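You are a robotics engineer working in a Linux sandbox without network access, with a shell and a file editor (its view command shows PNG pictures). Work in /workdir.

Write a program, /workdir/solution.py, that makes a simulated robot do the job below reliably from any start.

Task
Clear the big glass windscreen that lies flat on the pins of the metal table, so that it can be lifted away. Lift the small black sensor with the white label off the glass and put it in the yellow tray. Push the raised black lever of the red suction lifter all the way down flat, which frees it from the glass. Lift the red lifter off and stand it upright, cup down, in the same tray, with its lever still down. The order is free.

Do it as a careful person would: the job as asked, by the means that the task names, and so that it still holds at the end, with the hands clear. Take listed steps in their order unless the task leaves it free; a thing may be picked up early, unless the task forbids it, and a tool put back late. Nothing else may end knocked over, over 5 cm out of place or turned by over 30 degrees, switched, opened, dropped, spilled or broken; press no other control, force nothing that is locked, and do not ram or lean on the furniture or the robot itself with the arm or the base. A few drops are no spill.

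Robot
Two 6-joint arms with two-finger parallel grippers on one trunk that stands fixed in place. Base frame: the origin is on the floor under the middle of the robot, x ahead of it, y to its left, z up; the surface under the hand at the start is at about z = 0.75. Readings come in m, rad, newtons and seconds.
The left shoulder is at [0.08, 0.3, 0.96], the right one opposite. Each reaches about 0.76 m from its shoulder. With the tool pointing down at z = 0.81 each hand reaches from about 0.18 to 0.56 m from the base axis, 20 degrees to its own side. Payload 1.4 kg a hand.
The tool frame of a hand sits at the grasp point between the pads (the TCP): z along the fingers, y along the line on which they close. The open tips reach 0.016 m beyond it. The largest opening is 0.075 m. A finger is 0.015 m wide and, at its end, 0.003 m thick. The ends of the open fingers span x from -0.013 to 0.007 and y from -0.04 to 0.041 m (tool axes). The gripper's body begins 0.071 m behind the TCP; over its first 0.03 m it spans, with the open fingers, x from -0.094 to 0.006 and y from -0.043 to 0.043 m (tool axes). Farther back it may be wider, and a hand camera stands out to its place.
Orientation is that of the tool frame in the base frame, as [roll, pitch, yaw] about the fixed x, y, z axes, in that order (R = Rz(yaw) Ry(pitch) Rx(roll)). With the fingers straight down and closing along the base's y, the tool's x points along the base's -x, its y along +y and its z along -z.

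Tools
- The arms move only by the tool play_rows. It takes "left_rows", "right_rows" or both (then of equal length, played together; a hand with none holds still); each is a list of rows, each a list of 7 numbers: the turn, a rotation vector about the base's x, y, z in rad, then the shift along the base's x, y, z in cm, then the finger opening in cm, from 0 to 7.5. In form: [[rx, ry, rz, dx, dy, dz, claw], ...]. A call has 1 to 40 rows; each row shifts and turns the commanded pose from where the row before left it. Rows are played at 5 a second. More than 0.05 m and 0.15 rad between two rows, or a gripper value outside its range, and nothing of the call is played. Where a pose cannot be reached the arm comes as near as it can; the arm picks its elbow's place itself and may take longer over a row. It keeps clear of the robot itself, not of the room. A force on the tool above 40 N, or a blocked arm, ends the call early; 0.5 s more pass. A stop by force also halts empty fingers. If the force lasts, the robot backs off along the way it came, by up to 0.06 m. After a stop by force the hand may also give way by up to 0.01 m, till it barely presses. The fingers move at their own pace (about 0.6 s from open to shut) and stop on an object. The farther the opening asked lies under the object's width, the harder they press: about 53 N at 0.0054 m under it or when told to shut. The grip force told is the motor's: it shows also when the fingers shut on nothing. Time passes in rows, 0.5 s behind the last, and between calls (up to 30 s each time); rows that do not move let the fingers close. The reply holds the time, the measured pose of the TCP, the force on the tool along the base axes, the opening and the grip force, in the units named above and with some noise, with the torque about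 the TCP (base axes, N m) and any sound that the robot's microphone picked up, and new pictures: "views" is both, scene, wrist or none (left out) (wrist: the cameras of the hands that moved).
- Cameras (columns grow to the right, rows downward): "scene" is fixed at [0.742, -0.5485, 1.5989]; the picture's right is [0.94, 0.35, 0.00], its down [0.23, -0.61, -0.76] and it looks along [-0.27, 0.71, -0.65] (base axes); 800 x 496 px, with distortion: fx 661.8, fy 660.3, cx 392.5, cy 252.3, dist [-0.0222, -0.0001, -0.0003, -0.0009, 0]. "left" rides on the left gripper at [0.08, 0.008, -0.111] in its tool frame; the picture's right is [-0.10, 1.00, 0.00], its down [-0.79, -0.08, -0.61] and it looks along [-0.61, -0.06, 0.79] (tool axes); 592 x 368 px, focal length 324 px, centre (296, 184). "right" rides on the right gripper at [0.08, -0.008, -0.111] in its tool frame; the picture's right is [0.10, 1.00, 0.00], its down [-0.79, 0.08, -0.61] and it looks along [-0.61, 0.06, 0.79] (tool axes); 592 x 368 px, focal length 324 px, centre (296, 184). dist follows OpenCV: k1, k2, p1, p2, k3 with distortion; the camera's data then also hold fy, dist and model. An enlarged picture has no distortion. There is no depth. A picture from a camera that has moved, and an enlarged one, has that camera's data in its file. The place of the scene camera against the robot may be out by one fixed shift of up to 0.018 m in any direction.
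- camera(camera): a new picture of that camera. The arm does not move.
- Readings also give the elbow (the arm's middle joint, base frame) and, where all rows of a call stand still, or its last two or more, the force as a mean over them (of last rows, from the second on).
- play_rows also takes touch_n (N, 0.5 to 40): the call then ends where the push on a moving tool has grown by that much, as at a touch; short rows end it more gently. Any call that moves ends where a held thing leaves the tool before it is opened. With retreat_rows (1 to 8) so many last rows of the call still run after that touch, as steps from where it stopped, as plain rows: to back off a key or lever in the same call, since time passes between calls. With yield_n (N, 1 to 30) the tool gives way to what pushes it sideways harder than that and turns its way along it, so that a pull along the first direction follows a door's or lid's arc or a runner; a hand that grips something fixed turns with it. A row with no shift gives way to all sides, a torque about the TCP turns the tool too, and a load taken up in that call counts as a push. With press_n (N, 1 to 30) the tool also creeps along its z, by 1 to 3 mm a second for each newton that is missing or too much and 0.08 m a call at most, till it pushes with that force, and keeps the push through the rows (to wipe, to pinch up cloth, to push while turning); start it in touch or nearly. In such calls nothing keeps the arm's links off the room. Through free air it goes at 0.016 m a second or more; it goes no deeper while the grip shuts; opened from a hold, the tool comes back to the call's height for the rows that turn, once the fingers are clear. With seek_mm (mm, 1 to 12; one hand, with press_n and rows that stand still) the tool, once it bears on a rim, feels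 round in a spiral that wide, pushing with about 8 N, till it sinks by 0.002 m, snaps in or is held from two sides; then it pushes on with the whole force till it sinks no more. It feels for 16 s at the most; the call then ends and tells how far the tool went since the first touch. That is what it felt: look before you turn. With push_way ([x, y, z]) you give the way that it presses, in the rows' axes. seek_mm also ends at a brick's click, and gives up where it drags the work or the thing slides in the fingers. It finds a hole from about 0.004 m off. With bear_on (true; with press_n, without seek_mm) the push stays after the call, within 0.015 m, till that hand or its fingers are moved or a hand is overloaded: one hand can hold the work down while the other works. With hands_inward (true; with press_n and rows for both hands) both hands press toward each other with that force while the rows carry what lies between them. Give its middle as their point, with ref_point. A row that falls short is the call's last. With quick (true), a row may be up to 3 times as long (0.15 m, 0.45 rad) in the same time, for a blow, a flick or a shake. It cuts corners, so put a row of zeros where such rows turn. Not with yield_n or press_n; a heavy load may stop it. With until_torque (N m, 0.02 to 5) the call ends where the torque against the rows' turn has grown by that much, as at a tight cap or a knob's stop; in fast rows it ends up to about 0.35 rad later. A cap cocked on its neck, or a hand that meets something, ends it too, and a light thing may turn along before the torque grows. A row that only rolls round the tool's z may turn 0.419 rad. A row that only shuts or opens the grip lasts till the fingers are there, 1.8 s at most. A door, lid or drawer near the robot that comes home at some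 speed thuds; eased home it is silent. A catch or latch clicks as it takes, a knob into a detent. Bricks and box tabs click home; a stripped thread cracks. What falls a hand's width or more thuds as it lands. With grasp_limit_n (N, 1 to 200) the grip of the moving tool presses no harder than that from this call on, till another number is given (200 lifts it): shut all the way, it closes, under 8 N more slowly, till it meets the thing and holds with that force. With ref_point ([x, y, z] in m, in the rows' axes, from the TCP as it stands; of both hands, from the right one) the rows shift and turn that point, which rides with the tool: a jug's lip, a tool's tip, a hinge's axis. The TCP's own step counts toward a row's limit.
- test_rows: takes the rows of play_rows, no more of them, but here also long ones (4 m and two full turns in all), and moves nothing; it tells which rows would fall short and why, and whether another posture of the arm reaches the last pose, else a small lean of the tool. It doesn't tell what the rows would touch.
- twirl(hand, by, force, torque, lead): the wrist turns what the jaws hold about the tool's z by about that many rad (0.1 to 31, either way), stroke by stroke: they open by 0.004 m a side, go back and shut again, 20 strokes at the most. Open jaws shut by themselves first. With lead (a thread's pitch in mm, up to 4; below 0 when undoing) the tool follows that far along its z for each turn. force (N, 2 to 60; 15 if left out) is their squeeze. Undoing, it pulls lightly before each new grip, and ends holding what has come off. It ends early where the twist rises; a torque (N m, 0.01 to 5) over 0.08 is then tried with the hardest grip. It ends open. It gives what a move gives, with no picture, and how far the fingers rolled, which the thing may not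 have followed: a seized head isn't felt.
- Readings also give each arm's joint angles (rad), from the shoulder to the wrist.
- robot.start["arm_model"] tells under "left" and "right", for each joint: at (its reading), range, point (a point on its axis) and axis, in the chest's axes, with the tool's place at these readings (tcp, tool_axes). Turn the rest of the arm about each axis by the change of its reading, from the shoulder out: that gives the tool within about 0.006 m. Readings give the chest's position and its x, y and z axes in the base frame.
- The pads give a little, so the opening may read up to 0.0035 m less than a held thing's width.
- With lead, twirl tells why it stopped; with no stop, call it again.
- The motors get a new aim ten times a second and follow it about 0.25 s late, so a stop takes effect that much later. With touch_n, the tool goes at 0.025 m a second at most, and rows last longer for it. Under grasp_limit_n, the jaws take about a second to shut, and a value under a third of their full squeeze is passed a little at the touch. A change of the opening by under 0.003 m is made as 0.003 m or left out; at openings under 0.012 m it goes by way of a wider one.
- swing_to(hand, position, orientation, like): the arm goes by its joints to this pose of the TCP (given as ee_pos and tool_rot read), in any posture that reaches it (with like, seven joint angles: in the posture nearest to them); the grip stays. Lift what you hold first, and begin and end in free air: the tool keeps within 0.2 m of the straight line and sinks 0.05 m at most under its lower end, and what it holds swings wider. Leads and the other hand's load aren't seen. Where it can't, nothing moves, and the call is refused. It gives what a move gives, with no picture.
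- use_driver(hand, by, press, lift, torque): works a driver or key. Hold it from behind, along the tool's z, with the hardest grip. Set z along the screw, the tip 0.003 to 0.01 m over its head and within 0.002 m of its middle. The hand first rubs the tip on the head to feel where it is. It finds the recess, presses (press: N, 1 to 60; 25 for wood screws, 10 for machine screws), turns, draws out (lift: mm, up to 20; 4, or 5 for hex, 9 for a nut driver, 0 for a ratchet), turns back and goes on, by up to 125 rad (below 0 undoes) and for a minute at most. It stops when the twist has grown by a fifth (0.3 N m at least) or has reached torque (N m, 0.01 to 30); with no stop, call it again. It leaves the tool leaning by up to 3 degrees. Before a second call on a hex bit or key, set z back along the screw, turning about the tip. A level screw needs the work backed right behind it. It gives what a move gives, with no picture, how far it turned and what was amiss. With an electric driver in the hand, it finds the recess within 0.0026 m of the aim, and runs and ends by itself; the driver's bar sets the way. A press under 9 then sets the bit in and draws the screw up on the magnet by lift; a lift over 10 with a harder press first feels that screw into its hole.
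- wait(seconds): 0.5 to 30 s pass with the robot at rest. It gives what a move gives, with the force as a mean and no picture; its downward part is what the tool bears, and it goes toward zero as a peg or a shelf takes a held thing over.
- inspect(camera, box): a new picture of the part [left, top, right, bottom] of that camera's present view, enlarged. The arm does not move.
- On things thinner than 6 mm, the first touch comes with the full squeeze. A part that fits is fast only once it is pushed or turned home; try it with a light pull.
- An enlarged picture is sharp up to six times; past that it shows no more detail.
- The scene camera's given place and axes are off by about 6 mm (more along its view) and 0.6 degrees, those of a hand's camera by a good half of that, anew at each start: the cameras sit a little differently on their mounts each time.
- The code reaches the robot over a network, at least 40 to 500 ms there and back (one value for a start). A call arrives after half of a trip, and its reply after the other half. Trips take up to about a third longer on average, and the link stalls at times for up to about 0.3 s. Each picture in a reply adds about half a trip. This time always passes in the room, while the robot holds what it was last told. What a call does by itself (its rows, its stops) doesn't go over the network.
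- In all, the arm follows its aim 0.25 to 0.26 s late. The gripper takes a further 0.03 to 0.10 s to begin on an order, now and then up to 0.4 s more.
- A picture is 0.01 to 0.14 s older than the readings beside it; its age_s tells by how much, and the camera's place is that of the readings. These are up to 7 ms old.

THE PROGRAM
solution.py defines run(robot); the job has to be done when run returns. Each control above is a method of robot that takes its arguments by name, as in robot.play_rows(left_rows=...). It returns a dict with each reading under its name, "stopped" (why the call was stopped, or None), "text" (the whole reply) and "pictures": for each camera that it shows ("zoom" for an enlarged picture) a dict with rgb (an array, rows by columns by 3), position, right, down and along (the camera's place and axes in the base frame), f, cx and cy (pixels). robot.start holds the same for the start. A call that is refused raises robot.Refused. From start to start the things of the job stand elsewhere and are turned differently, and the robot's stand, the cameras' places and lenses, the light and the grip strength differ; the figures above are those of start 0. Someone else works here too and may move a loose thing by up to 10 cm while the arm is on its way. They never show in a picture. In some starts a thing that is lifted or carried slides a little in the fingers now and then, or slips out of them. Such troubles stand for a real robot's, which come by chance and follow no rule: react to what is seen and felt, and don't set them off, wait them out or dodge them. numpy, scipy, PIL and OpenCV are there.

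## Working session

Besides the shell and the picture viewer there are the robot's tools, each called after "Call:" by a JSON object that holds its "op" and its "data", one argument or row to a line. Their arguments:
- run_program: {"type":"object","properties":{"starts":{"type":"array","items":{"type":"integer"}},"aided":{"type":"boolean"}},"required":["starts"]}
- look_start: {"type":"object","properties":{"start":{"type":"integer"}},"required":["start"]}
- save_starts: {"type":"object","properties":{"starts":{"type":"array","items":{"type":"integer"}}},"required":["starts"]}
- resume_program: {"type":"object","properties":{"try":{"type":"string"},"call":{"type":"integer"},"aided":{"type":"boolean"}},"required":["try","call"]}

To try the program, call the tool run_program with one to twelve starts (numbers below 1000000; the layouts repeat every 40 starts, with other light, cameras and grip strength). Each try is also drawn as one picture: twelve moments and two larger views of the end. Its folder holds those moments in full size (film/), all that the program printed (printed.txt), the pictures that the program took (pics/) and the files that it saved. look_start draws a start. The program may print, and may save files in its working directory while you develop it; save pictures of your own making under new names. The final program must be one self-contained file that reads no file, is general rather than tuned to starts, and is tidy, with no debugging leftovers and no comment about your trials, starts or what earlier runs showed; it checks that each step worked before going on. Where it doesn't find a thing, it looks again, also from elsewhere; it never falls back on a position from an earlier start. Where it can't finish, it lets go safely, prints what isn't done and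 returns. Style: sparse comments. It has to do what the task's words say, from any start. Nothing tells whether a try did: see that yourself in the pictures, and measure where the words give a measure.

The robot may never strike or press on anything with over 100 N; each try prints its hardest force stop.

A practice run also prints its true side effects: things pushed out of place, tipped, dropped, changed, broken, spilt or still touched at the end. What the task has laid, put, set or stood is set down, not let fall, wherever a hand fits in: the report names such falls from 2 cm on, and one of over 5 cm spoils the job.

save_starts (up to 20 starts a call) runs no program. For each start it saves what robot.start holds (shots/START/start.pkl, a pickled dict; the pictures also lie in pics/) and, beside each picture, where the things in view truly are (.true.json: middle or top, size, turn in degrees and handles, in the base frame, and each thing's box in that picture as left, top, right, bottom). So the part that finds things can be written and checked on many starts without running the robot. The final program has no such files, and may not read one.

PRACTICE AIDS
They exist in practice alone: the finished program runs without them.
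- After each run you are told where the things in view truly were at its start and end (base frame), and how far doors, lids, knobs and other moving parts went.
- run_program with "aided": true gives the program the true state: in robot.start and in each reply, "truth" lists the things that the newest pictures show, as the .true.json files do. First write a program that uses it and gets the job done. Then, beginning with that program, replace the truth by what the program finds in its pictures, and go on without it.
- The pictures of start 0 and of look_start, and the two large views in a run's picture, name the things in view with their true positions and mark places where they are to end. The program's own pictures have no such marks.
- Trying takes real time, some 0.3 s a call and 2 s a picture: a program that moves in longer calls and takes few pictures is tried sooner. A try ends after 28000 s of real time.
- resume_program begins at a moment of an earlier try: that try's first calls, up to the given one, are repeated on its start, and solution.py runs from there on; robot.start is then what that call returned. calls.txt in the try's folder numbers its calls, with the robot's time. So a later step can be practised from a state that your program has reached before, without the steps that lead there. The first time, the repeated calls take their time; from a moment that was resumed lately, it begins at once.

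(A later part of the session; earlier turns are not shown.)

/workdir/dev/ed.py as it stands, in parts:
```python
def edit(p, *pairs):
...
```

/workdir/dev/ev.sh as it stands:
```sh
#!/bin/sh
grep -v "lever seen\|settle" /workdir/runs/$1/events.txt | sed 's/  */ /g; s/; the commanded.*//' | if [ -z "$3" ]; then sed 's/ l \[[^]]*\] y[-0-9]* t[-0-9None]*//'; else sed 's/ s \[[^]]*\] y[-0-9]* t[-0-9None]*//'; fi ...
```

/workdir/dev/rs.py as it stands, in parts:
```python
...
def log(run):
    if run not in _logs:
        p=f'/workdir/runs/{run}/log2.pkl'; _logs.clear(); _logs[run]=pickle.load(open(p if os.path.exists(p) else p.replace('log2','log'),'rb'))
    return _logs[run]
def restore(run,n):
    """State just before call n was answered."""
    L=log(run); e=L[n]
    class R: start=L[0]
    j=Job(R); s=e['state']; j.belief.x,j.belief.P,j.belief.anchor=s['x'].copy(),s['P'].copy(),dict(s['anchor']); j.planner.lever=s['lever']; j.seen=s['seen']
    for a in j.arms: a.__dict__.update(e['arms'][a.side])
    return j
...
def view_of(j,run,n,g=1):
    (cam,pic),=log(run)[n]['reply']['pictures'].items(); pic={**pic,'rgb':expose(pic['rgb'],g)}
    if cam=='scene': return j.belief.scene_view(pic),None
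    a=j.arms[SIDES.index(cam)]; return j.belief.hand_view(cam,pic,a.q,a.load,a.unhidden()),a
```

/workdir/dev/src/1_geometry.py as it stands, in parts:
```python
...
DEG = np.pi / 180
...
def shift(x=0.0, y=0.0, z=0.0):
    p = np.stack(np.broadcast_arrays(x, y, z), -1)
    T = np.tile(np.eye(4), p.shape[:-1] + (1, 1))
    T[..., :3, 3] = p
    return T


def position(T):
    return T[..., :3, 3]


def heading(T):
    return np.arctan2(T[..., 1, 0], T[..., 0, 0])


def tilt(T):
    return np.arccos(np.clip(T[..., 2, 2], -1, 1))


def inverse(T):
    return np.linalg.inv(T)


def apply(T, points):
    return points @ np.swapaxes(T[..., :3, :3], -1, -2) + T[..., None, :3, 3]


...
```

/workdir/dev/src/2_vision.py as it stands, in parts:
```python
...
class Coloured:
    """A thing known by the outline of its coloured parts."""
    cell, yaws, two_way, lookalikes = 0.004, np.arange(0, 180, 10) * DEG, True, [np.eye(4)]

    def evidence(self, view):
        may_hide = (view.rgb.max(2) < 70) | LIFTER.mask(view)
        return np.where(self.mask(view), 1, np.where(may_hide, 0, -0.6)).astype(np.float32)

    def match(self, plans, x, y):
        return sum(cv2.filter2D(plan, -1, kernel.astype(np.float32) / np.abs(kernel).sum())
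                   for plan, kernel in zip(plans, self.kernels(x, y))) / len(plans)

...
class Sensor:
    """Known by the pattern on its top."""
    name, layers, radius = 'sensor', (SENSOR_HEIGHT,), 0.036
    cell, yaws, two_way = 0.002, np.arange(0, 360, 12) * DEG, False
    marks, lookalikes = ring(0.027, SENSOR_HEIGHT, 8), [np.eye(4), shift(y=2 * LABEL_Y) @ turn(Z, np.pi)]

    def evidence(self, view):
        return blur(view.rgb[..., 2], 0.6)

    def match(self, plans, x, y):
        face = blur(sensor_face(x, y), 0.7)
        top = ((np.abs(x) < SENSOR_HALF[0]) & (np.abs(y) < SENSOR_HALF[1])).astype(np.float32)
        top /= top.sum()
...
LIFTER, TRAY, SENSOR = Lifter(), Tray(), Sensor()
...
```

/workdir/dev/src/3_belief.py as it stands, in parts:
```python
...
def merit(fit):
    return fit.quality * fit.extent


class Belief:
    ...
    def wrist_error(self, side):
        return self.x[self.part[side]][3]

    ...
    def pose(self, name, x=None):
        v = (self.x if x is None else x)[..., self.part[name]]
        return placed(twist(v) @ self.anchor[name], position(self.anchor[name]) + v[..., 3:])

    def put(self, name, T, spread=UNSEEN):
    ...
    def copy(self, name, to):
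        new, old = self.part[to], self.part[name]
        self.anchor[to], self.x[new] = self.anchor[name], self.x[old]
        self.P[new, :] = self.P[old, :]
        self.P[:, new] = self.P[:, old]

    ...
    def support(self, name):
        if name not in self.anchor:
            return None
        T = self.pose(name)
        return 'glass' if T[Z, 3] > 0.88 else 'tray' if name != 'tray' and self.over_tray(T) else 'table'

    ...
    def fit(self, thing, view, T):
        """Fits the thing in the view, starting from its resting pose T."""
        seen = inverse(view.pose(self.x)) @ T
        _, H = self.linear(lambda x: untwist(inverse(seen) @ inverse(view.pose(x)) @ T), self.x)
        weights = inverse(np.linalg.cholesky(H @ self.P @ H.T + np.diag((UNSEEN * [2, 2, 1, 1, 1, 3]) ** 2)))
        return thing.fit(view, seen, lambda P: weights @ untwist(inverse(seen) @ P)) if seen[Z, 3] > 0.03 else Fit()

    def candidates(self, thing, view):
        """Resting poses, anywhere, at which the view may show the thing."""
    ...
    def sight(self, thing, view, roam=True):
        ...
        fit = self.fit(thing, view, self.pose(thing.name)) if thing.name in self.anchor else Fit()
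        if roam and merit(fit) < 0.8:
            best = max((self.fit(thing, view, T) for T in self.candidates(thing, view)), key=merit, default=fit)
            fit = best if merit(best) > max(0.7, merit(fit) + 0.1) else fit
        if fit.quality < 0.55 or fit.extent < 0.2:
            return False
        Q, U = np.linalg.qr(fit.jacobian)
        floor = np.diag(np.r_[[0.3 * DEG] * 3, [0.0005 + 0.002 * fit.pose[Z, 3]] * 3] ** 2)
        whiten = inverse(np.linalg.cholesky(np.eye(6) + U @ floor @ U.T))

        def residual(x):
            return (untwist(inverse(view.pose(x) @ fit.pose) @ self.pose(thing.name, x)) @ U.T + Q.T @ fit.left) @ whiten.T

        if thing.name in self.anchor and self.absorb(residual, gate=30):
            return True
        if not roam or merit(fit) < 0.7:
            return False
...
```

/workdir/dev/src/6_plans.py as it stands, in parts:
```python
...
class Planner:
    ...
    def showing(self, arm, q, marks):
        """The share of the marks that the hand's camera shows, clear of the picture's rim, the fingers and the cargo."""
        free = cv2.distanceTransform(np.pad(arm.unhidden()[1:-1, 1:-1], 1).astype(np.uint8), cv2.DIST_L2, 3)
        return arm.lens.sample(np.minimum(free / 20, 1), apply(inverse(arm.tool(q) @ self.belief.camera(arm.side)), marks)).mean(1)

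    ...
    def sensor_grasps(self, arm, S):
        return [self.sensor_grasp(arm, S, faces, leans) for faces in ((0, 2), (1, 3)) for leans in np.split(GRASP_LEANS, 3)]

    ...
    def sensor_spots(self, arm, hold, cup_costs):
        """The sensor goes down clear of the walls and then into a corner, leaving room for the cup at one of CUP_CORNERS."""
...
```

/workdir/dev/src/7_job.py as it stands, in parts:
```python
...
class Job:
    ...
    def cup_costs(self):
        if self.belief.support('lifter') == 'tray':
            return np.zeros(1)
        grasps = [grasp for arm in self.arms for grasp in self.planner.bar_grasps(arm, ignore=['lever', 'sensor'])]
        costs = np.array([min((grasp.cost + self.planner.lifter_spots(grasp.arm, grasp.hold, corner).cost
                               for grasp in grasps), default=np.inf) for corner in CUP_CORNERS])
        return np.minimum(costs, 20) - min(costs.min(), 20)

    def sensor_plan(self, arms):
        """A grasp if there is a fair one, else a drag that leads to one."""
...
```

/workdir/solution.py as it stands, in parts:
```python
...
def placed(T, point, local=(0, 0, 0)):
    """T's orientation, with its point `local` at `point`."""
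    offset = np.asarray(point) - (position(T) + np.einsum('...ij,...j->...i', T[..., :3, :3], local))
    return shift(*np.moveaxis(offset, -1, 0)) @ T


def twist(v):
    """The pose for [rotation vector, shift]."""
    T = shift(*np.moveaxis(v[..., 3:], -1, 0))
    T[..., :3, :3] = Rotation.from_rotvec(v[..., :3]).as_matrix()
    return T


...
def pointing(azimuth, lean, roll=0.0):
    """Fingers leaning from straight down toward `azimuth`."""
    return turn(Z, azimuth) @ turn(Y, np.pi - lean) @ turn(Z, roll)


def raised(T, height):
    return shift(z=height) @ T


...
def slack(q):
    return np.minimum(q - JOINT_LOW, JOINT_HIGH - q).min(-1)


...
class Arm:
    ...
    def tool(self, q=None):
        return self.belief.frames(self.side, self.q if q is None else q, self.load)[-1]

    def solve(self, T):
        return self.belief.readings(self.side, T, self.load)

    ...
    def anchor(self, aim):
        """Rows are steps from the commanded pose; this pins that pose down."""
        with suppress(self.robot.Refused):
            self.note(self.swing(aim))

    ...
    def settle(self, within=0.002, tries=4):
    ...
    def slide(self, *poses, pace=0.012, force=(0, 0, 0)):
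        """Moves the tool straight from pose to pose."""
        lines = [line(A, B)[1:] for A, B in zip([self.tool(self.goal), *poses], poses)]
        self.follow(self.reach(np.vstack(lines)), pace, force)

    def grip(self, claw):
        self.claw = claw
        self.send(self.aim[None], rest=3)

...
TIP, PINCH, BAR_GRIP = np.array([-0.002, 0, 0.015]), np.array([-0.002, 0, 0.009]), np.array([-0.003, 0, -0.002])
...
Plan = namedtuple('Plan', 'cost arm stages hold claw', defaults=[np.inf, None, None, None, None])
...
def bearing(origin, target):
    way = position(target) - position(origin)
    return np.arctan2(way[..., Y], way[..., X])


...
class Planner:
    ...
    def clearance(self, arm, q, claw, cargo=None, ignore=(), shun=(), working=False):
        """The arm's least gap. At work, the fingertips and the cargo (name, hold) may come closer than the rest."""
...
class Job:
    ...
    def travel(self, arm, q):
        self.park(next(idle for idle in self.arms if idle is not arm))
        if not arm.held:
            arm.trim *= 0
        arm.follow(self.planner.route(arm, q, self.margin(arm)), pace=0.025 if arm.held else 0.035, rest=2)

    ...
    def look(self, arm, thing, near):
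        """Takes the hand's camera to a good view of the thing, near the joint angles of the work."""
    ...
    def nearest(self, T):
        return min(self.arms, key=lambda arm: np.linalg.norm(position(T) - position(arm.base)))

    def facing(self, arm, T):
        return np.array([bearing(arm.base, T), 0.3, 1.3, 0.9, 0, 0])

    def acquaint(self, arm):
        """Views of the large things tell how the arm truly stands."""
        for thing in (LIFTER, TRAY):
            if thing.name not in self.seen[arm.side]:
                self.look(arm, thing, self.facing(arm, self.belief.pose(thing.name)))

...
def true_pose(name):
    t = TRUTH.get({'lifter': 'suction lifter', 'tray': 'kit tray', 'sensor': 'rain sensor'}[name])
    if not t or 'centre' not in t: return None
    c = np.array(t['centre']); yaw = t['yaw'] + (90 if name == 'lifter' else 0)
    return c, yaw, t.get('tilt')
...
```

```bash
cd /workdir && dev/ev.sh 031_start31 20-125 | grep -v "sight \(tray\|lifter\)\|LOOK" | cut -c1-140 | head -100
```

```text
 20 93.3 slide [0 0 1] [ 702 -153 1024] s [ 674 -157 983] y-120 t2 51.9
 20 93.3 DRAG_SENSOR
 21 96.9 slide [0 1 5] [ 702 -153 1003] s [ 674 -157 983] y-120 t2 51.9
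 22 98.9 slide [1 1 3] [ 703 -152 1002] s [ 674 -156 984] y-121 t4 51.9
 23 105.3 slide [1 1 2] [ 646 -165 1002] s [ 618 -171 984] y-121 t2 51.9
 24 107.5 slide [2 0 5] [ 646 -166 1004] s [ 618 -171 984] y-121 t2 51.9
 25 109.8 slide [ 0 1 -3] [ 643 -165 1020] s [ 617 -171 984] y-121 t2 51.9
 26 112.5 travel right miss [ 2 0 -3] lean 62 q [ 0.34 0.43 1.27 0.37 -0.03 -1.6 ] s [ 617 -171 984] y-121 t2
 27 112.5 sight sensor hand ok 1.06/1.0 d [ 0.6 -0.6 3. ] range 0.17 err [ 1 -1 -1 0]
 27 112.5 FETCH_SENSOR
 28 133.4 travel right miss [0 0 0] lean 52 q [ 0.16 0.72 0.49 1.11 -0.43 -1.17] s [ 617 -171 984] y-121 t2
 29 133.4 sight sensor hand ok 0.98/1.0 d [-0.3 -0.4 -0.1] range 0.18 err [ 1 -1 -1 -1]
 29 133.4 APPROACH cost 3.3 lean 48
 30 140.1 grip 0.075 0.0749 s [ 617 -171 984] y-121 t2
 31 144.6 travel right miss [ 0 -1 -4] lean 48 q [ 0.12 0.61 0.78 1. -0.43 -0.44] s [ 617 -171 984] y-121 t2
 32 144.6 sight sensor hand ok NEW 0.93/1.0 d [-4.1 0.1 6.8] range 0.17 err [ 8 0 -1 0]
 33 147.5 slide [ 1 -1 0] [ 607 -186 1033] s [ 617 -171 984] y-121 t2 51.9
 34 150.3 slide [0 0 0] [ 619 -176 990] s [ 617 -171 984] y-121 t2 51.9
 35 152.4 grip 0 0.0653 s [ 620 -172 984] y-123 t2
 36 154.4 grip 0.075 0.0749 s [ 620 -172 984] y-123 t2
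 37 156.8 slide [ 1 -2 -4] [ 608 -187 1028] s [ 620 -172 984] y-123 t2 51.9
 37 156.8 SETBACK in fetch_sensor the grasp missed the sensor
 37 156.8 FETCH_SENSOR
 38 176.9 travel right miss [ 0 -2 0] lean 56 q [ 0.11 0.75 0.43 1.09 -0.58 -1.43] s [ 620 -172 984] y-123 t2
 39 176.9 sight sensor hand ok 0.99/1.0 d [ 3.1 1.7 -3.4] range 0.20 err [ 3 -1 -1 1]
 39 176.9 APPROACH cost 3.2 lean 49
 40 187.4 travel right miss [ 1 1 -2] lean 49 q [ 0.12 0.61 0.77 0.98 -0.43 -0.43] s [ 620 -172 984] y-123 t2
 41 187.4 sight sensor hand ok 0.94/1.0 d [-0.6 1.5 2.8] range 0.17 err [ 5 -1 -1 1]
 42 190.2 slide [ 0 1 -2] [ 607 -186 1031] s [ 620 -172 984] y-123 t2 51.9
 44 195.1 slide [-1 1 2] [ 618 -178 991] s [ 620 -172 984] y-123 t2 51.9
 46 198.9 grip 0 0.0663 s [ 621 -171 984] y-123 t2
 47 201.0 grip 0.075 0.0749 s [ 621 -171 984] y-123 t2
 48 203.3 slide [ 0 -1 -5] [ 606 -189 1027] s [ 621 -171 984] y-123 t2 51.9
 48 203.3 SETBACK in fetch_sensor the grasp missed the sensor
 48 203.3 FETCH_SENSOR
 49 226.4 travel right miss [1 0 4] lean 50 q [0.29 0.8 0.39 1.15 0.36 1.07] s [ 621 -171 984] y-123 t2
 50 226.4 sight sensor hand ok 0.44/1.0 1.08/1.0 -0.06/1.0 -0.37/1.0 d [-5.3 2.3 1.8] range 0.17 err [ 3 -2 -1 0]
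 50 226.4 APPROACH cost 2.9 lean 48
 51 236.3 grip 0 0.0 s [ 621 -171 984] y-123 t2
 52 244.3 travel right miss [ 1 2 -3] lean 54 q [ 0.32 0.64 0.98 0.6 0.13 -1.56] s [ 621 -171 984] y-123 t2
 53 244.3 sight sensor hand ok 0.69/1.0 0.69/1.0 0.01/1.0 -0.95/1.0 d [0.2 3.8 0.9] range 0.15 err [ 1 -3 -2 0]
 54 250.0 slide [ 1 0 -4] [ 659 -172 1018] s [ 621 -171 984] y-123 t2 51.9
 55 251.9 DRAG_SENSOR
 56 255.3 slide [-1 -2 6] [ 658 -175 1004] s [ 621 -171 984] y-123 t2 51.9
 57 257.3 slide [-2 -1 2] [ 657 -173 1000] s [ 621 -171 984] y-123 t2 51.9
 58 263.4 slide [-2 0 1] [ 588 -188 1001] s [ 554 -187 984] y-124 t2 51.9
 59 265.5 slide [-1 1 3] [ 589 -186 1003] s [ 554 -187 984] y-124 t2 51.9
 60 267.8 slide [-1 1 2] [ 589 -186 1026] s [ 554 -187 984] y-124 t2 51.9
 61 270.9 travel right miss [ 1 -1 -3] lean 57 q [ 0.29 0.33 1.32 0.51 -0.03 -1.58] s [ 554 -187 984] y-124 t2
 62 270.9 sight sensor hand ok 1.05/1.0 d [ 3.3 -2.1 -2.5] range 0.17 err [ 0 -6 -1 -1]
 62 270.9 FETCH_SENSOR
 63 283.8 travel right miss [ 2 -1 3] lean 62 q [ 0.12 0.3 1.31 0.49 -0.46 -1.45] s [ 554 -187 984] y-124 t2
 64 283.8 sight sensor hand ok 0.94/1.0 d [0.9 0.6 2. ] range 0.18 err [ 0 -4 -1 -1]
 64 283.8 APPROACH cost 3.1 lean 58
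 65 290.6 grip 0.075 0.0749 s [ 554 -187 984] y-124 t2
 66 295.9 travel right miss [ 0 -1 -1] lean 58 q [-0.02 0.28 1.33 0.74 -0.76 -0.61] s [ 554 -187 984] y-124 t2
 67 295.9 sight sensor hand ok NEW -0.45/1.0 0.73/1.0 0.10/1.0 0.09/1.0 d [-4.3 -0.6 9.2] range 0.18 err [ 8 1 0 -1]
 68 301.0 slide [4 0 1] [ 545 -207 1032] s [ 554 -187 984] y-124 t2 51.9
 71 307.7 slide [1 1 2] [ 553 -193 992] s [ 554 -187 984] y-124 t2 51.9
 73 311.6 grip 0 0.0561 s [ 556 -188 985] y-126 t2
 74 314.0 STOP stopped in row 6 (right hand): the held thing left the tool
 75 315.3 SETBACK in fetch_sensor the right arm was stopped (stopped in row 6 (right hand): the held thing left the tool
 75 315.3 FIND sensor
 77 323.2 sight sensor scene ok 0.90/1.0 d [ 7.3 -7.4 7.2] range 1.02 err [ 0 -9 0 0]
 77 323.2 FETCH_SENSOR
 79 344.6 travel right miss [ 0 -1 -1] lean 38 q [ 0.18 0.49 0.81 1.24 -0.3 -1.02] s [ 551 -185 984] y-129 t2
 80 344.6 sight sensor hand ok 1.01/1.0 d [1.7 3.7 7.4] range 0.18 err [ 1 -2 0 0]
 80 344.6 APPROACH cost 1.6 lean 38
 81 350.6 grip 0.075 0.0749 s [ 551 -185 984] y-129 t2
 82 354.1 travel right miss [ 0 -1 0] lean 38 q [ 0.1 0.56 0.72 1.35 -0.49 -0.71] s [ 551 -185 984] y-129 t2
 83 354.1 sight sensor hand ok 0.97/1.0 d [-1.9 -0.7 1.9] range 0.18 err [ 2 -2 0 0]
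 84 356.9 slide [ 0 -1 -2] [ 540 -202 1035] s [ 551 -185 984] y-129 t2 51.9
 86 362.0 slide [0 1 2] [ 548 -192 993] s [ 551 -185 984] y-129 t2 51.9
 87 364.0 grip 0 0.0551 s [ 550 -184 984] y-128 t2
 88 367.0 slide [-2 2 -1] [ 546 -190 1030] HELD[ 4 -1 1] s [ 547 -184 1021] y-128 t3 51.9
 88 367.0 PLACE_SENSOR
 88 367.0 APPROACH cost 0.6 lean 41
 89 378.1 travel right miss [0 0 0] lean 40 q [ 0.77 0.34 1.94 0.33 -0.54 -0.69] HELD[1 1 5] s [297 16 816] y-90 t3 tray[-58 11]
 92 381.9 slide [-1 1 0] [297 10 829] HELD[1 0 6] s [296 17 816] y-90 t3 tray[-59 10] 51.9
 92 381.9 spot [-71 13 4] yaw 0 tilt 0 tray err [-2 -3 2 -1]
 93 385.0 slide [-2 0 -1] [296 9 785] HELD[2 1 6] s [294 16 772] y-90 t3 tray[-58 8] 51.9
 95 389.2 slide [-2 -1 0] [296 18 782] HELD[1 1 7] s [295 25 768] y-90 t4 tray[-67 9] 51.9
 96 391.4 slide [0 3 8] [298 22 780] HELD[0 0 5] s [298 30 767] y-91 t5 tray[-72 12] 51.9
 97 393.4 grip 0.067 0.067 s [298 30 765] y-90 t0 tray[-72 12]
 98 396.7 slide [-1 1 0] [297 19 825] s [298 30 765] y-90 t0 tray[-72 12] 51.9
 99 401.5 travel right miss [-1 1 0] lean 33 q [ 0.89 0.36 1.77 0.55 -0.39 -1.43] s [298 30 765] y-90 t0 tray[-72 12]
100 401.5 sight sensor hand ok 1.07/1.0 d [ 0.9 0.5 -2.3] range 0.19 err [ 0 -3 0 -1]
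100 401.5 PUSH_LEVER
104 427.7 travel left miss [-1 1 -4] lean 45 q [-0.5 0.27 0.97 1.12 -0.11 1.43] s [298 30 765] y-90 t0 tray[-72 12]
106 435.4 travel left miss [ 0 -1 -1] lean 11 q [-0.92 0.41 1.5 1.21 -0.16 0.19] s [298 30 765] y-90 t0 tray[-72 12]
107 435.4 sight sensor hand ok 1.04/1.0 d [ 0. -1. -0.8] range 0.26 err [-1 -4 0 -1]
108 443.2 travel left miss [-1 0 -1] lean 48 q [-0.61 0.49 0.94 1.19 -0.62 1.32] s [298 30 765] y-90 t0 tray[-72 12]
109 443.2 APPROACH cost 0.0 lean 54
110 446.3 grip 0 0.0 s [298 30 765] y-90 t0 tray[-72 12]
111 450.2 travel left miss [ 0 2 -4] lean 53 q [-0.6 0.45 1.01 0.88 -0.33 0.8 ] s [298 30 765] y-90 t0 tray[-72 12]
113 452.9 slide [ 0 1 -2] [ 529 62 1072] s [298 30 765] y-90 t0 tray[-72 12] 51.9
115 457.9 slide [-2 -1 15] [ 527 57 1063] s [298 30 765] y-90 t0 tray[-72 12] 49.8
116 460.3 slide [-6 -1 -1] [ 515 57 1041] s [298 30 765] y-90 t0 tray[-72 12] 30.2
117 462.9 ['heard: click']
117 462.9 slide [ -9 0 -15] [ 505 57 1018] s [298 30 765] y-90 t0 tray[-72 12] 0.0
```

```bash
cd /workdir && cat dev/d1.py; cat dev/x2.py; OMP_NUM_THREADS=1 python3 - <<'E'
exec(open('dev/rs.py').read())
run='031_start36'; L=log(run)
for n in (40,len(L)-8):
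    j=restore(run,n); S=j.belief.pose('sensor'); print(n,position(S),heading(S)/DEG,tilt(S)/DEG,j.belief.support('sensor'),j.belief.support('lifter'))
    cc=j.cup_costs(); print(cc)
    for a in j.arms:
        ps=j.planner.sensor_grasps(a,S); print(a.side,[round(p.cost,1) for p in ps],[p.arm and round(j.planner.sensor_spots(a,p.hold,cc).cost,1) for p in ps])
    print(j.sensor_plan(j.arms).cost)
E
```

```text
exec(open('dev/lib.py').read())
import re
for run in sys.argv[1:]:
    L=pickle.load(open(f'runs/{run}/log.pkl','rb')); E=open(f'runs/{run}/events.txt').read().split('\n'); by={e['n']:e for e in L[1:]}
    ns=[int(l.split()[0]) for l in E if 'DRAG_SENSOR' in l]; print(run)
    errs={s:np.array([float(x) for x in re.findall(r'-?\d+\.\d*',l)[1:]]) for l in E for s in SIDES if re.match(r' *\d+ +[\d.]+ %s \['%s,l)}
    b=Belief(L[0])
    for s in SIDES: b.x[b.part[s]]=errs[s]*np.r_[[DEG]*6,[.001]*3,[DEG]*3,[.001]*3]
    def S(n):
        for k in range(n,0,-1):
            for t in by[k]['reply'].get('truth') or []:
                if t['name']=='rain sensor': return np.array(t['centre'])
    for n in ns[:14]:
        side=[s for s in SIDES if s+'_rows' in by[n+1]['args']][0]; r=lambda k:by[n+k]['reply']
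        T=[b.frames(side,joint_angles(r(k),side))[-1] for k in (1,2,3)]
        lean=np.degrees(np.arccos(-T[1][2,2])); az=np.arctan2(T[1][1,2],T[1][0,2]); roll=heading(inverse(pointing(az,lean*DEG))@T[1])/DEG
        sp=spheres_at(T[1],hand_spheres(0,b.camera(side))); body=sp[hand_spheres(0,b.camera(side))[:,2]<-0.05]; low=(body[:,2]-body[:,3]).min()
        tip=position(T[1]@shift(*TIP)); u=np.array([np.cos(az),np.sin(az),0])
        d=position(T[2])-position(T[1]); print(' ',n,side[0],'lean %.0f roll %4.0f'%(lean,roll),'out %3.0f side %3.0f tipz %2.0f low %2.0f'%(1000*(tip-S(n+2))@u,1000*np.cross(u,tip-S(n+2))[2],1000*(tip[2]-S(n)[2]-0.011),1000*(low-S(n)[2]+0.011)),'moved %3.0f/%3.0f'%(1000*(S(n+3)-S(n+2))@d/np.linalg.norm(d),1000*np.linalg.norm(d)),'Fz',[r(k)[side+'_force'][2] for k in (0,1,2,3)],'elbow %.2f'%joint_angles(r(2),side)[2])

class Quit(Exception): pass
def fetch_test(s):
    b = s.belief; arm = s.nearest(b.pose('sensor'))
    s.acquaint(arm); s.look(arm, SENSOR, s.facing(arm, b.pose('sensor'))); arm.grip(0)
    az = bearing(arm.base, b.pose('sensor')); u = np.array([np.cos(az), np.sin(az), 0])
    sense = lambda: true_pose('sensor')[0].copy()
    for lean, roll in ((71, 86), (71, -90), (71, -65), (68, 100)):
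        O = pointing(az, lean * DEG, roll * DEG); out = []
        top = position(b.pose('sensor') @ shift(z=0.025)) - 0.006 * u
        try:
            s.look(arm, SENSOR, arm.solve(placed(O, top - 0.02 * u + [0, 0, 0.02], TIP)))
        except Setback as e: print(e); continue
        offset = position(b.pose('sensor') @ shift(z=0.011)) - sense()
        for N in (1.5, 4, 8, 13):
            top = sense() + offset + [0, 0, 0.014] - 0.004 * u
            at = lambda d, z: placed(O, top + d * u + [0, 0, z], TIP)
            while slack(arm.solve(np.array([at(0, 0.015), at(0, 0)]))).min() < 0.08: top = top - 0.002 * u
            s.travel(arm, arm.solve(at(0, 0.015))); arm.settle(0.003, 1)
            arm.slide(at(0, 0.0), pace=0.005)
            arm.slide(at(0, 0), pace=0.005, force=(0, 0, -N))
            p1, t1 = sense(), position(arm.tool() @ shift(*TIP))
            arm.slide(at(-0.012, 0), pace=0.004, force=np.array([0, 0, -N]) - 0.8 * N * u)
            p2, t2 = sense(), position(arm.tool() @ shift(*TIP)); tl = true_pose('sensor')[2]
            arm.slide(at(-0.012, 0)); arm.slide(at(-0.012, 0.015))
            out.append('%3.0f/%3.0f o%.0f z%.0f t%d e%.2f' % (1000 * (p2 - p1) @ u, 1000 * (t2 - t1) @ u, 1000 * (t1 - p1 - offset) @ u, 1000 * (t1 - p1 - offset)[2] - 11, tl, arm.q[2]))
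        print(lean, roll, ' | '.join(out))
    raise Quit
Job.fetch_sensor = fetch_test
Job.sensor_plan = lambda s, arms: Plan()
40 [ 0.512 -0.058  0.963] -42.03554242444681 4.646087542163526 glass glass
[0.067 0.119 0.    0.058]
left [inf, inf, inf, inf, inf, inf] [None, None, None, None, None, None]
right [inf, inf, inf, inf, inf, inf] [None, None, None, None, None, None]
inf
138 [ 0.513 -0.067  0.964] -41.53698164140663 4.307583325570183 glass tray
[0.]
left [inf, inf, inf, inf, inf, inf] [None, None, None, None, None, None]
right [inf, inf, inf, inf, inf, inf] [None, None, None, None, None, None]
inf
```

```bash
cd /workdir && cat > dev/gz.py <<'E'
exec(open('dev/rs.py').read())
import re
rows=[]
for run in sys.argv[1:]:
    L=log(run); S=None
    for e in L[1:]:
        for t in e['reply'].get('truth') or []:
            if t['name']=='rain sensor': S=t
        if e['name']!='camera' or e['args']['camera']=='scene' or S is None or S['centre'][2]<0.9 or e['n']>110: continue
        j=restore(run,e['n']); b=j.belief
        if 'sensor' not in b.anchor or len(j.seen[e['args']['camera']])<3 or any(a.held for a in j.arms): continue
        view,a=view_of(j,run,e['n']); C=view.pose(b.x); T=b.pose('sensor')
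        if np.linalg.norm(position(T@shift(z=.011))-S['centre'])>0.012 or j.planner.showing(a,a.q[None],apply(T,SENSOR.marks))[0]<0.5: continue
        f=b.fit(SENSOR,view,T)
        if merit(f)<0.8: f=max([f]+[b.fit(SENSOR,view,c) for c in b.candidates(SENSOR,view)],key=merit)
        if f.quality<0.55: continue
        eye=position(inverse(T@shift(z=.022))@C); el=np.degrees(np.arcsin(eye[2]/np.linalg.norm(eye)))
        old=position(inverse(C)@T@shift(z=.022)); new=position(f.pose@shift(z=.022))
        U=np.linalg.qr(f.jacobian)[1]
        print(run,e['n'],'el %.0f q %.2f range %.3f drange %.1f'%(el,f.quality,np.linalg.norm(old),1000*(np.linalg.norm(new)-np.linalg.norm(old))),flush=True)
E
(OMP_NUM_THREADS=1 python3 dev/gz.py 030_start8 030_start12 030_start15 030_start22 030_start23 030_start25 030_start26 030_start28 > /tmp/g1.txt &  OMP_NUM_THREADS=1 python3 dev/gz.py 031_start29 031_start30 031_start31 031_start32 031_start33 031_start37 031_start38 > /tmp/g2.txt; wait); cat /tmp/g1.txt /tmp/g2.txt | sort -k4 -n | awk '{printf "%s/%s/%s/%s  ", $4,$6,$8,$10; if (NR%6==0) print ""}'
```

```text
7/0.74/0.162/7.1  8/0.76/0.163/4.0  8/0.75/0.165/4.7  8/0.80/0.164/2.0  8/0.73/0.163/6.8  10/0.74/0.179/9.9  
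10/0.74/0.171/10.4  12/0.65/0.161/3.9  12/0.63/0.171/7.7  13/0.82/0.165/5.6  14/0.79/0.162/2.4  15/0.81/0.172/6.6  
17/0.89/0.159/2.0  17/0.93/0.159/6.4  17/0.94/0.158/4.9  20/0.96/0.156/9.4  21/0.64/0.129/0.8  22/0.94/0.152/-0.6  
23/0.96/0.152/1.1  23/0.97/0.153/-1.3  27/0.97/0.165/3.9  32/0.86/0.130/-1.5  34/0.99/0.149/2.5  34/1.05/0.309/0.1  
35/0.60/0.238/0.5  35/1.01/0.212/0.3  37/0.76/0.136/1.0  37/1.03/0.217/0.8  37/1.08/0.152/3.2  37/0.94/0.166/3.3  
38/1.01/0.191/-2.4  38/1.06/0.177/4.8  38/0.80/0.146/-0.0  39/0.98/0.162/0.0  39/1.01/0.159/6.8  39/1.03/0.141/0.0  
41/1.05/0.179/-0.2  41/1.06/0.180/1.4  41/1.05/0.221/3.2  42/1.05/0.185/-4.0  42/0.99/0.184/-2.5  42/1.05/0.160/-4.8  
42/1.05/0.144/-1.9  43/1.03/0.242/3.0  43/1.00/0.249/1.2  43/1.03/0.197/-0.4  43/1.04/0.231/1.2  43/1.04/0.180/1.3  
43/1.05/0.142/0.4  44/1.02/0.142/-1.7  45/1.05/0.186/0.3  46/1.03/0.204/4.2  46/1.01/0.167/2.1  47/0.99/0.138/-1.5  
47/0.69/0.130/1.0  47/1.06/0.171/2.6  48/1.07/0.189/0.6  48/1.00/0.155/0.6  48/1.05/0.139/3.3  49/0.71/0.197/4.9  
51/1.03/0.152/0.6  53/0.83/0.149/1.6  53/1.04/0.141/0.4  53/1.06/0.147/3.0  53/1.05/0.154/0.0  54/1.07/0.155/1.2  
54/1.06/0.195/2.8  57/1.02/0.186/9.3  58/1.07/0.199/4.9  
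```

```bash
cd /workdir && sed -i 's/for n in ns\[:14\]:/for n in ns[:int(os.environ.get("N",14))]:/; s/^import re/import re,os/' dev/d1.py && N=36 OMP_NUM_THREADS=1 python3 dev/d1.py 031_start34 031_start38
```

```text
031_start34
  98 l lean 73 roll   88 out  -3 side  -7 tipz  3 low 10 moved  12/ 13 Fz [0.0, 0.2, 4.7, 3.6] elbow 0.30
  110 l lean 70 roll   88 out   3 side  -8 tipz  2 low 14 moved   0/ 66 Fz [-0.8, 1.3, 5.1, 2.4] elbow 0.29
  122 l lean 70 roll   88 out   4 side  -8 tipz  2 low 15 moved   1/ 16 Fz [0.6, 0.7, 5.1, 3.7] elbow 0.26
  134 l lean 70 roll   88 out   5 side  -6 tipz  2 low 14 moved   0/ 17 Fz [0.1, -0.3, 4.4, 4.5] elbow 0.28
  146 l lean 70 roll   88 out   5 side  -6 tipz  3 low 14 moved   1/ 17 Fz [-1.0, -0.2, 5.7, 5.0] elbow 0.30
  162 l lean 69 roll   88 out   3 side  -8 tipz  2 low 16 moved   0/ 18 Fz [-0.1, 0.8, 5.2, 5.3] elbow 0.31
  174 l lean 70 roll   88 out   5 side  -9 tipz  2 low 15 moved   1/ 17 Fz [-0.4, 0.4, 5.1, 4.5] elbow 0.30
  190 l lean 69 roll   88 out   3 side  -8 tipz  3 low 17 moved   0/ 17 Fz [0.6, -0.7, 3.3, 3.2] elbow 0.32
  204 l lean 70 roll   88 out   5 side  -9 tipz  3 low 15 moved   0/ 16 Fz [1.0, 0.9, 4.4, 4.6] elbow 0.35
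  217 l lean 69 roll   88 out   3 side  -8 tipz  3 low 16 moved   0/ 15 Fz [-0.5, -0.4, 5.0, 5.1] elbow 0.35
  233 l lean 70 roll   88 out   4 side -10 tipz  3 low 16 moved   0/ 16 Fz [-2.7, -1.1, 3.8, 4.6] elbow 0.36
  249 l lean 69 roll   87 out   4 side  -8 tipz  3 low 17 moved   0/ 17 Fz [-2.7, -0.9, 5.1, 3.5] elbow 0.32
  265 l lean 69 roll   88 out   3 side -10 tipz  4 low 18 moved   1/ 16 Fz [-1.1, -0.7, 4.9, 4.7] elbow 0.34
  281 l lean 69 roll   87 out   7 side -10 tipz  3 low 16 moved   1/ 17 Fz [1.2, -0.6, 5.5, 2.5] elbow 0.27
  300 l lean 70 roll   88 out   5 side -11 tipz  4 low 17 moved   0/ 16 Fz [-1.4, -1.2, 3.7, 3.4] elbow 0.37
  316 l lean 70 roll   87 out   9 side -11 tipz  4 low 17 moved   0/ 18 Fz [0.5, 0.8, 5.3, 3.7] elbow 0.28
  329 l lean 70 roll   88 out   9 side  -8 tipz  2 low 15 moved   1/ 17 Fz [-1.5, 0.5, 4.9, 3.0] elbow 0.30
  344 l lean 69 roll   87 out   5 side  -9 tipz  4 low 18 moved   0/ 17 Fz [-0.4, 0.4, 4.7, 3.2] elbow 0.36
  360 l lean 69 roll   87 out   6 side -10 tipz  4 low 19 moved   1/ 17 Fz [-0.2, -1.4, 4.3, 4.3] elbow 0.31
  376 l lean 69 roll   87 out   6 side  -9 tipz  4 low 19 moved   0/ 17 Fz [-1.0, -0.4, 4.0, 4.4] elbow 0.33
  392 l lean 69 roll   88 out   5 side  -9 tipz  4 low 19 moved   0/ 17 Fz [-1.1, -1.2, 3.7, 3.9] elbow 0.34
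  408 l lean 69 roll   88 out   7 side -11 tipz  5 low 19 moved   0/ 17 Fz [0.6, -1.8, 4.6, 3.4] elbow 0.37
  424 l lean 70 roll   87 out  11 side -16 tipz  4 low 18 moved   1/ 17 Fz [-1.2, -0.2, 2.1, 3.0] elbow 0.32
  439 l lean 69 roll   87 out   7 side  -8 tipz  3 low 17 moved   0/ 17 Fz [-2.1, -0.7, 5.0, 3.9] elbow 0.34
  455 l lean 69 roll   88 out   6 side -12 tipz  4 low 18 moved   1/ 16 Fz [-0.5, 1.6, 5.1, 5.1] elbow 0.36
  471 l lean 69 roll   87 out   7 side -11 tipz  4 low 19 moved   0/ 16 Fz [-1.8, 1.2, 4.8, 3.7] elbow 0.37
  487 l lean 68 roll   88 out   7 side  -9 tipz  3 low 20 moved   1/ 17 Fz [-0.5, -0.6, 2.5, 4.0] elbow 0.29
  501 l lean 68 roll   88 out   8 side -10 tipz  3 low 19 moved   0/ 17 Fz [-0.2, -0.4, 4.9, 4.7] elbow 0.31
  520 l lean 68 roll   88 out   6 side -12 tipz  4 low 20 moved   0/ 15 Fz [-0.7, -0.3, 4.1, 4.9] elbow 0.37
  536 l lean 68 roll   87 out   6 side -11 tipz  3 low 20 moved   0/ 16 Fz [-1.2, 0.0, 4.3, 3.9] elbow 0.34
  552 l lean 69 roll   88 out   9 side -10 tipz  3 low 18 moved   1/ 16 Fz [-1.0, -1.0, 4.3, 4.3] elbow 0.33
  568 l lean 68 roll   87 out   8 side -11 tipz  4 low 20 moved   0/ 17 Fz [-2.2, -0.6, 6.4, 5.1] elbow 0.33
  587 l lean 68 roll   87 out   6 side  -9 tipz  3 low 19 moved   1/ 17 Fz [-1.1, 1.2, 3.5, 4.5] elbow 0.38
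  607 l lean 68 roll   88 out   7 side -10 tipz  3 low 18 moved   0/ 15 Fz [-1.2, 0.9, 4.4, 4.4] elbow 0.40
  620 l lean 68 roll   88 out   9 side  -7 tipz  4 low 20 moved   0/ 16 Fz [-1.5, 0.3, 5.0, 4.9] elbow 0.33
  635 l lean 68 roll   88 out   8 side  -9 tipz  2 low 18 moved   0/ 17 Fz [0.0, -0.4, 2.8, 2.9] elbow 0.38
031_start38
  19 r lean 67 roll   88 out  10 side -13 tipz  4 low 21 moved   1/ 23 Fz [0.3, -0.1, 6.1, 5.4] elbow 0.50
  31 r lean 67 roll   88 out  10 side -10 tipz  3 low 21 moved   0/ 23 Fz [0.9, -0.5, 3.4, 4.0] elbow 0.50
  44 r lean 68 roll   87 out  11 side -10 tipz  5 low 22 moved   0/ 23 Fz [-0.5, -1.3, 5.0, 4.3] elbow 0.50
  57 r lean 74 roll   80 out  41 side  -7 tipz  7 low 13 moved  46/ 51 Fz [-0.5, -0.5, 6.5, 4.3] elbow 0.20
  77 r lean 64 roll   88 out  39 side -11 tipz  0 low 23 moved  98/ 98 Fz [1.2, -0.3, 4.6, 4.7] elbow 0.65
```

```bash
cd /workdir && for r in $(grep -l DRAG_SENSOR runs/0{1[6-9],2,3}*/events.txt | cut -d/ -f2 | grep -v 031_start34); do N=5 OMP_NUM_THREADS=1 python3 dev/d1.py $r 2>/dev/null | awk -v r=$r 'NR>1{print r,$0}' | sed 's/Fz.*elbow/e/; s/  */ /g; s/_start/_/'; done | awk '{o=$9+0; if (o<26) print}' | sort -k5 -n | cut -c1-90
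```

```text
016_1 19 r lean 42 roll -77 out -42 side -7 tipz -9 low 52 moved 0/ 49 e 1.24
016_1 36 r lean 42 roll -73 out -43 side -16 tipz -11 low 51 moved 0/ 47 e 1.15
016_1 45 r lean 42 roll -86 out -14 side -14 tipz -8 low 52 moved 0/ 47 e 1.20
016_1 28 r lean 43 roll -71 out -37 side -12 tipz -8 low 52 moved 0/ 51 e 1.16
016_9 17 r lean 46 roll 89 out -89 side -18 tipz -17 low 37 moved 0/ 48 e 1.36
016_6 32 r lean 59 roll 91 out -9 side -8 tipz 5 low 37 moved 0/ 34 e 1.66
016_6 47 l lean 63 roll -79 out -10 side 2 tipz 3 low 28 moved 0/ 24 e 0.84
016_9 43 r lean 63 roll -92 out -11 side -10 tipz 2 low 24 moved 1/ 28 e 1.59
019_10 32 r lean 66 roll -90 out 5 side 3 tipz 0 low 19 moved 76/ 83 e 0.67
027_13 104 l lean 67 roll -95 out 8 side -3 tipz -2 low 11 moved 0/ 20 e 0.43
027_13 120 l lean 67 roll -95 out 10 side -4 tipz -1 low 11 moved 0/ 19 e 0.41
027_13 134 l lean 67 roll -95 out 12 side -2 tipz -1 low 11 moved 0/ 22 e 0.41
027_13 150 l lean 67 roll -88 out 8 side -2 tipz -1 low 18 moved 1/ 21 e 0.42
027_13 166 l lean 67 roll -95 out 11 side 0 tipz -1 low 11 moved 0/ 21 e 0.42
031_38 19 r lean 67 roll 88 out 10 side -13 tipz 4 low 21 moved 1/ 23 e 0.50
031_38 31 r lean 67 roll 88 out 10 side -10 tipz 3 low 21 moved 0/ 23 e 0.50
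019_10 16 r lean 68 roll -92 out 3 side 4 tipz 2 low 16 moved 9/ 11 e 0.61
019_27 74 l lean 68 roll -93 out -6 side -5 tipz -3 low 8 moved 39/ 43 e 0.48
031_38 44 r lean 68 roll 87 out 11 side -10 tipz 5 low 22 moved 0/ 23 e 0.50
027_27 41 r lean 69 roll 88 out 1 side -1 tipz -2 low 12 moved 9/ 18 e 0.25
027_27 60 r lean 69 roll 88 out 5 side -3 tipz -3 low 12 moved 25/ 31 e 0.33
019_16 32 l lean 70 roll -84 out 4 side 2 tipz 4 low 17 moved 50/ 51 e 0.65
019_39 20 r lean 70 roll -62 out 3 side -3 tipz 2 low 18 moved 0/ 17 e 0.67
019_13 80 l lean 71 roll -63 out 4 side 3 tipz 6 low 15 moved 1/ 10 e 0.55
030_15 19 l lean 71 roll -88 out -6 side 3 tipz -2 low 8 moved 9/ 12 e 0.31
019_13 65 l lean 72 roll -70 out 12 side 5 tipz 7 low 18 moved 3/ 18 e 0.49
019_16 20 l lean 72 roll -84 out 1 side 2 tipz 4 low 14 moved 11/ 13 e 0.65
019_34 83 l lean 72 roll 84 out -12 side -3 tipz 6 low 14 moved 0/ 15 e 0.55
019_13 24 l lean 73 roll -68 out 8 side 3 tipz 10 low 20 moved 0/ 16 e 0.54
019_13 37 l lean 73 roll -69 out 5 side 3 tipz 11 low 20 moved 0/ 1 e 0.61
019_27 60 l lean 73 roll 86 out -4 side -10 tipz -1 low 6 moved 12/ 12 e 0.44
019_34 112 l lean 73 roll 87 out -8 side -6 tipz 5 low 12 moved 1/ 11 e 0.56
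019_34 59 l lean 73 roll 82 out -12 side 1 tipz 5 low 12 moved 0/ 11 e 0.40
019_34 96 l lean 73 roll 83 out -12 side 0 tipz 4 low 12 moved 1/ 10 e 0.56
027_34 107 l lean 73 roll 88 out -1 side -9 tipz 4 low 11 moved 1/ 13 e 0.28
027_34 119 l lean 73 roll 88 out -1 side -6 tipz 4 low 11 moved 0/ 13 e 0.30
027_34 131 l lean 73 roll 88 out 0 side -7 tipz 5 low 11 moved 0/ 14 e 0.27
027_34 144 l lean 73 roll 88 out -0 side -9 tipz 4 low 11 moved 1/ 14 e 0.30
027_34 95 l lean 73 roll 88 out -2 side -6 tipz 4 low 11 moved 0/ 13 e 0.29
019_13 48 l lean 74 roll -70 out 2 side 2 tipz 6 low 12 moved 2/ 11 e 0.67
019_34 71 l lean 74 roll 87 out -14 side -3 tipz 5 low 11 moved 11/ 13 e 0.49
```

```bash
cd /workdir && python3 - <<'E'
exec(open('dev/ed.py').read())
edit('3_belief.py',
("""        v = (self.x if x is None else x)[..., self.part[name]]
        return placed(twist(v) @ self.anchor[name], position(self.anchor[name]) + v[..., 3:])
""","""        return self.anchor[name] @ twist((self.x if x is None else x)[..., self.part[name]])
"""),
("""        whiten = inverse(np.linalg.cholesky(""","""        eye = position(inverse(fit.pose))
        floor[3:, 3:] += np.outer(eye, eye) * (thing.grazing_error * (eye[:2] @ eye[:2]) / eye[Z] ** 2) ** 2
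        whiten = inverse(np.linalg.cholesky("""))
edit('2_vision.py',
("""    cell, yaws, two_way, lookalikes = 0.004, np.arange(0, 180, 10) * DEG, True, [np.eye(4)]
""","""    cell, yaws, two_way, lookalikes, grazing_error = 0.004, np.arange(0, 180, 10) * DEG, True, [np.eye(4)], 0
"""),
("""    cell, yaws, two_way = 0.002, np.arange(0, 360, 12) * DEG, False
""","""    cell, yaws, two_way, grazing_error = 0.002, np.arange(0, 360, 12) * DEG, False, 0.006
"""))
E
cat > dev/x3.py <<'E'

class Quit(Exception): pass
def fetch_test(s):
    b = s.belief; arm = s.nearest(b.pose('sensor'))
    s.acquaint(arm); s.look(arm, SENSOR, s.facing(arm, b.pose('sensor'))); arm.grip(0)
    az = bearing(arm.base, b.pose('sensor')); u = np.array([np.cos(az), np.sin(az), 0])
    sense = lambda: true_pose('sensor')[0].copy(); home = sense()
    print('D', np.linalg.norm((home - position(arm.base))[:2]), 'wrist', b.wrist_error(arm.side) / DEG)
    for roll in (88, -88, 65):
      looked = False
      for lean in (62, 66, 70, 73, 76):
        O = pointing(az, lean * DEG, roll * DEG); out = []
        if not looked:
            top = position(b.pose('sensor') @ shift(z=0.025)) - 0.006 * u
            s.look(arm, SENSOR, arm.solve(placed(pointing(az, 70 * DEG, roll * DEG), top - 0.02 * u + [0, 0, 0.02], TIP))); looked = True
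            offset = position(b.pose('sensor') @ shift(z=0.011)) - sense()
        for N in (1.5, 4.5):
            top = sense() + offset + [0, 0, 0.014] - 0.0 * u
            at = lambda d, z: placed(O, top + d * u + [0, 0, z], TIP)
            k = 0
            while slack(arm.solve(np.array([at(0, 0.015), at(0, 0)]))).min() < 0.12 and k < 6: top = top - 0.002 * u; k += 1
            if k == 6 or s.planner.clearance(arm, arm.solve(at(0, 0))[None], 0, ignore=['sensor'])[0] < 0.003: continue
            s.travel(arm, arm.solve(at(0, 0.015))); arm.settle(0.003, 1)
            arm.slide(at(0, 0.0), pace=0.005)
            arm.slide(at(0, 0), pace=0.005, force=(0, 0, -N))
            p1, t1 = sense(), position(arm.tool() @ shift(*TIP))
            arm.slide(at(-0.01, 0), pace=0.004, force=np.array([0, 0, -N]) - 0.8 * N * u)
            p2, t2 = sense(), position(arm.tool() @ shift(*TIP))
            o = '%3.0f/%3.0f' % (1000 * (p2 - p1) @ u, 1000 * (t2 - t1) @ u)
            if (p2 - p1) @ u < -0.005:
                arm.slide(at(0, 0), pace=0.004, force=np.array([0, 0, -N]) + 0.8 * N * u); o += ' back %3.0f' % (1000 * (sense() - p2) @ u)
            T = arm.tool(arm.goal); arm.slide(T); arm.slide(raised(T, 0.015))
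            out.append(o + ' o%.0f z%.0f' % (1000 * (t1 - p1 - offset) @ u, 1000 * (t1 - p1 - offset)[2] - 11))
        print(roll, lean, ' | '.join(out))
    raise Quit
Job.fetch_sensor = fetch_test
Job.sensor_plan = lambda s, arms: Plan()
E
dev/build.sh; cat dev/x3.py >> solution.py
```

```text
1726 solution.py
```

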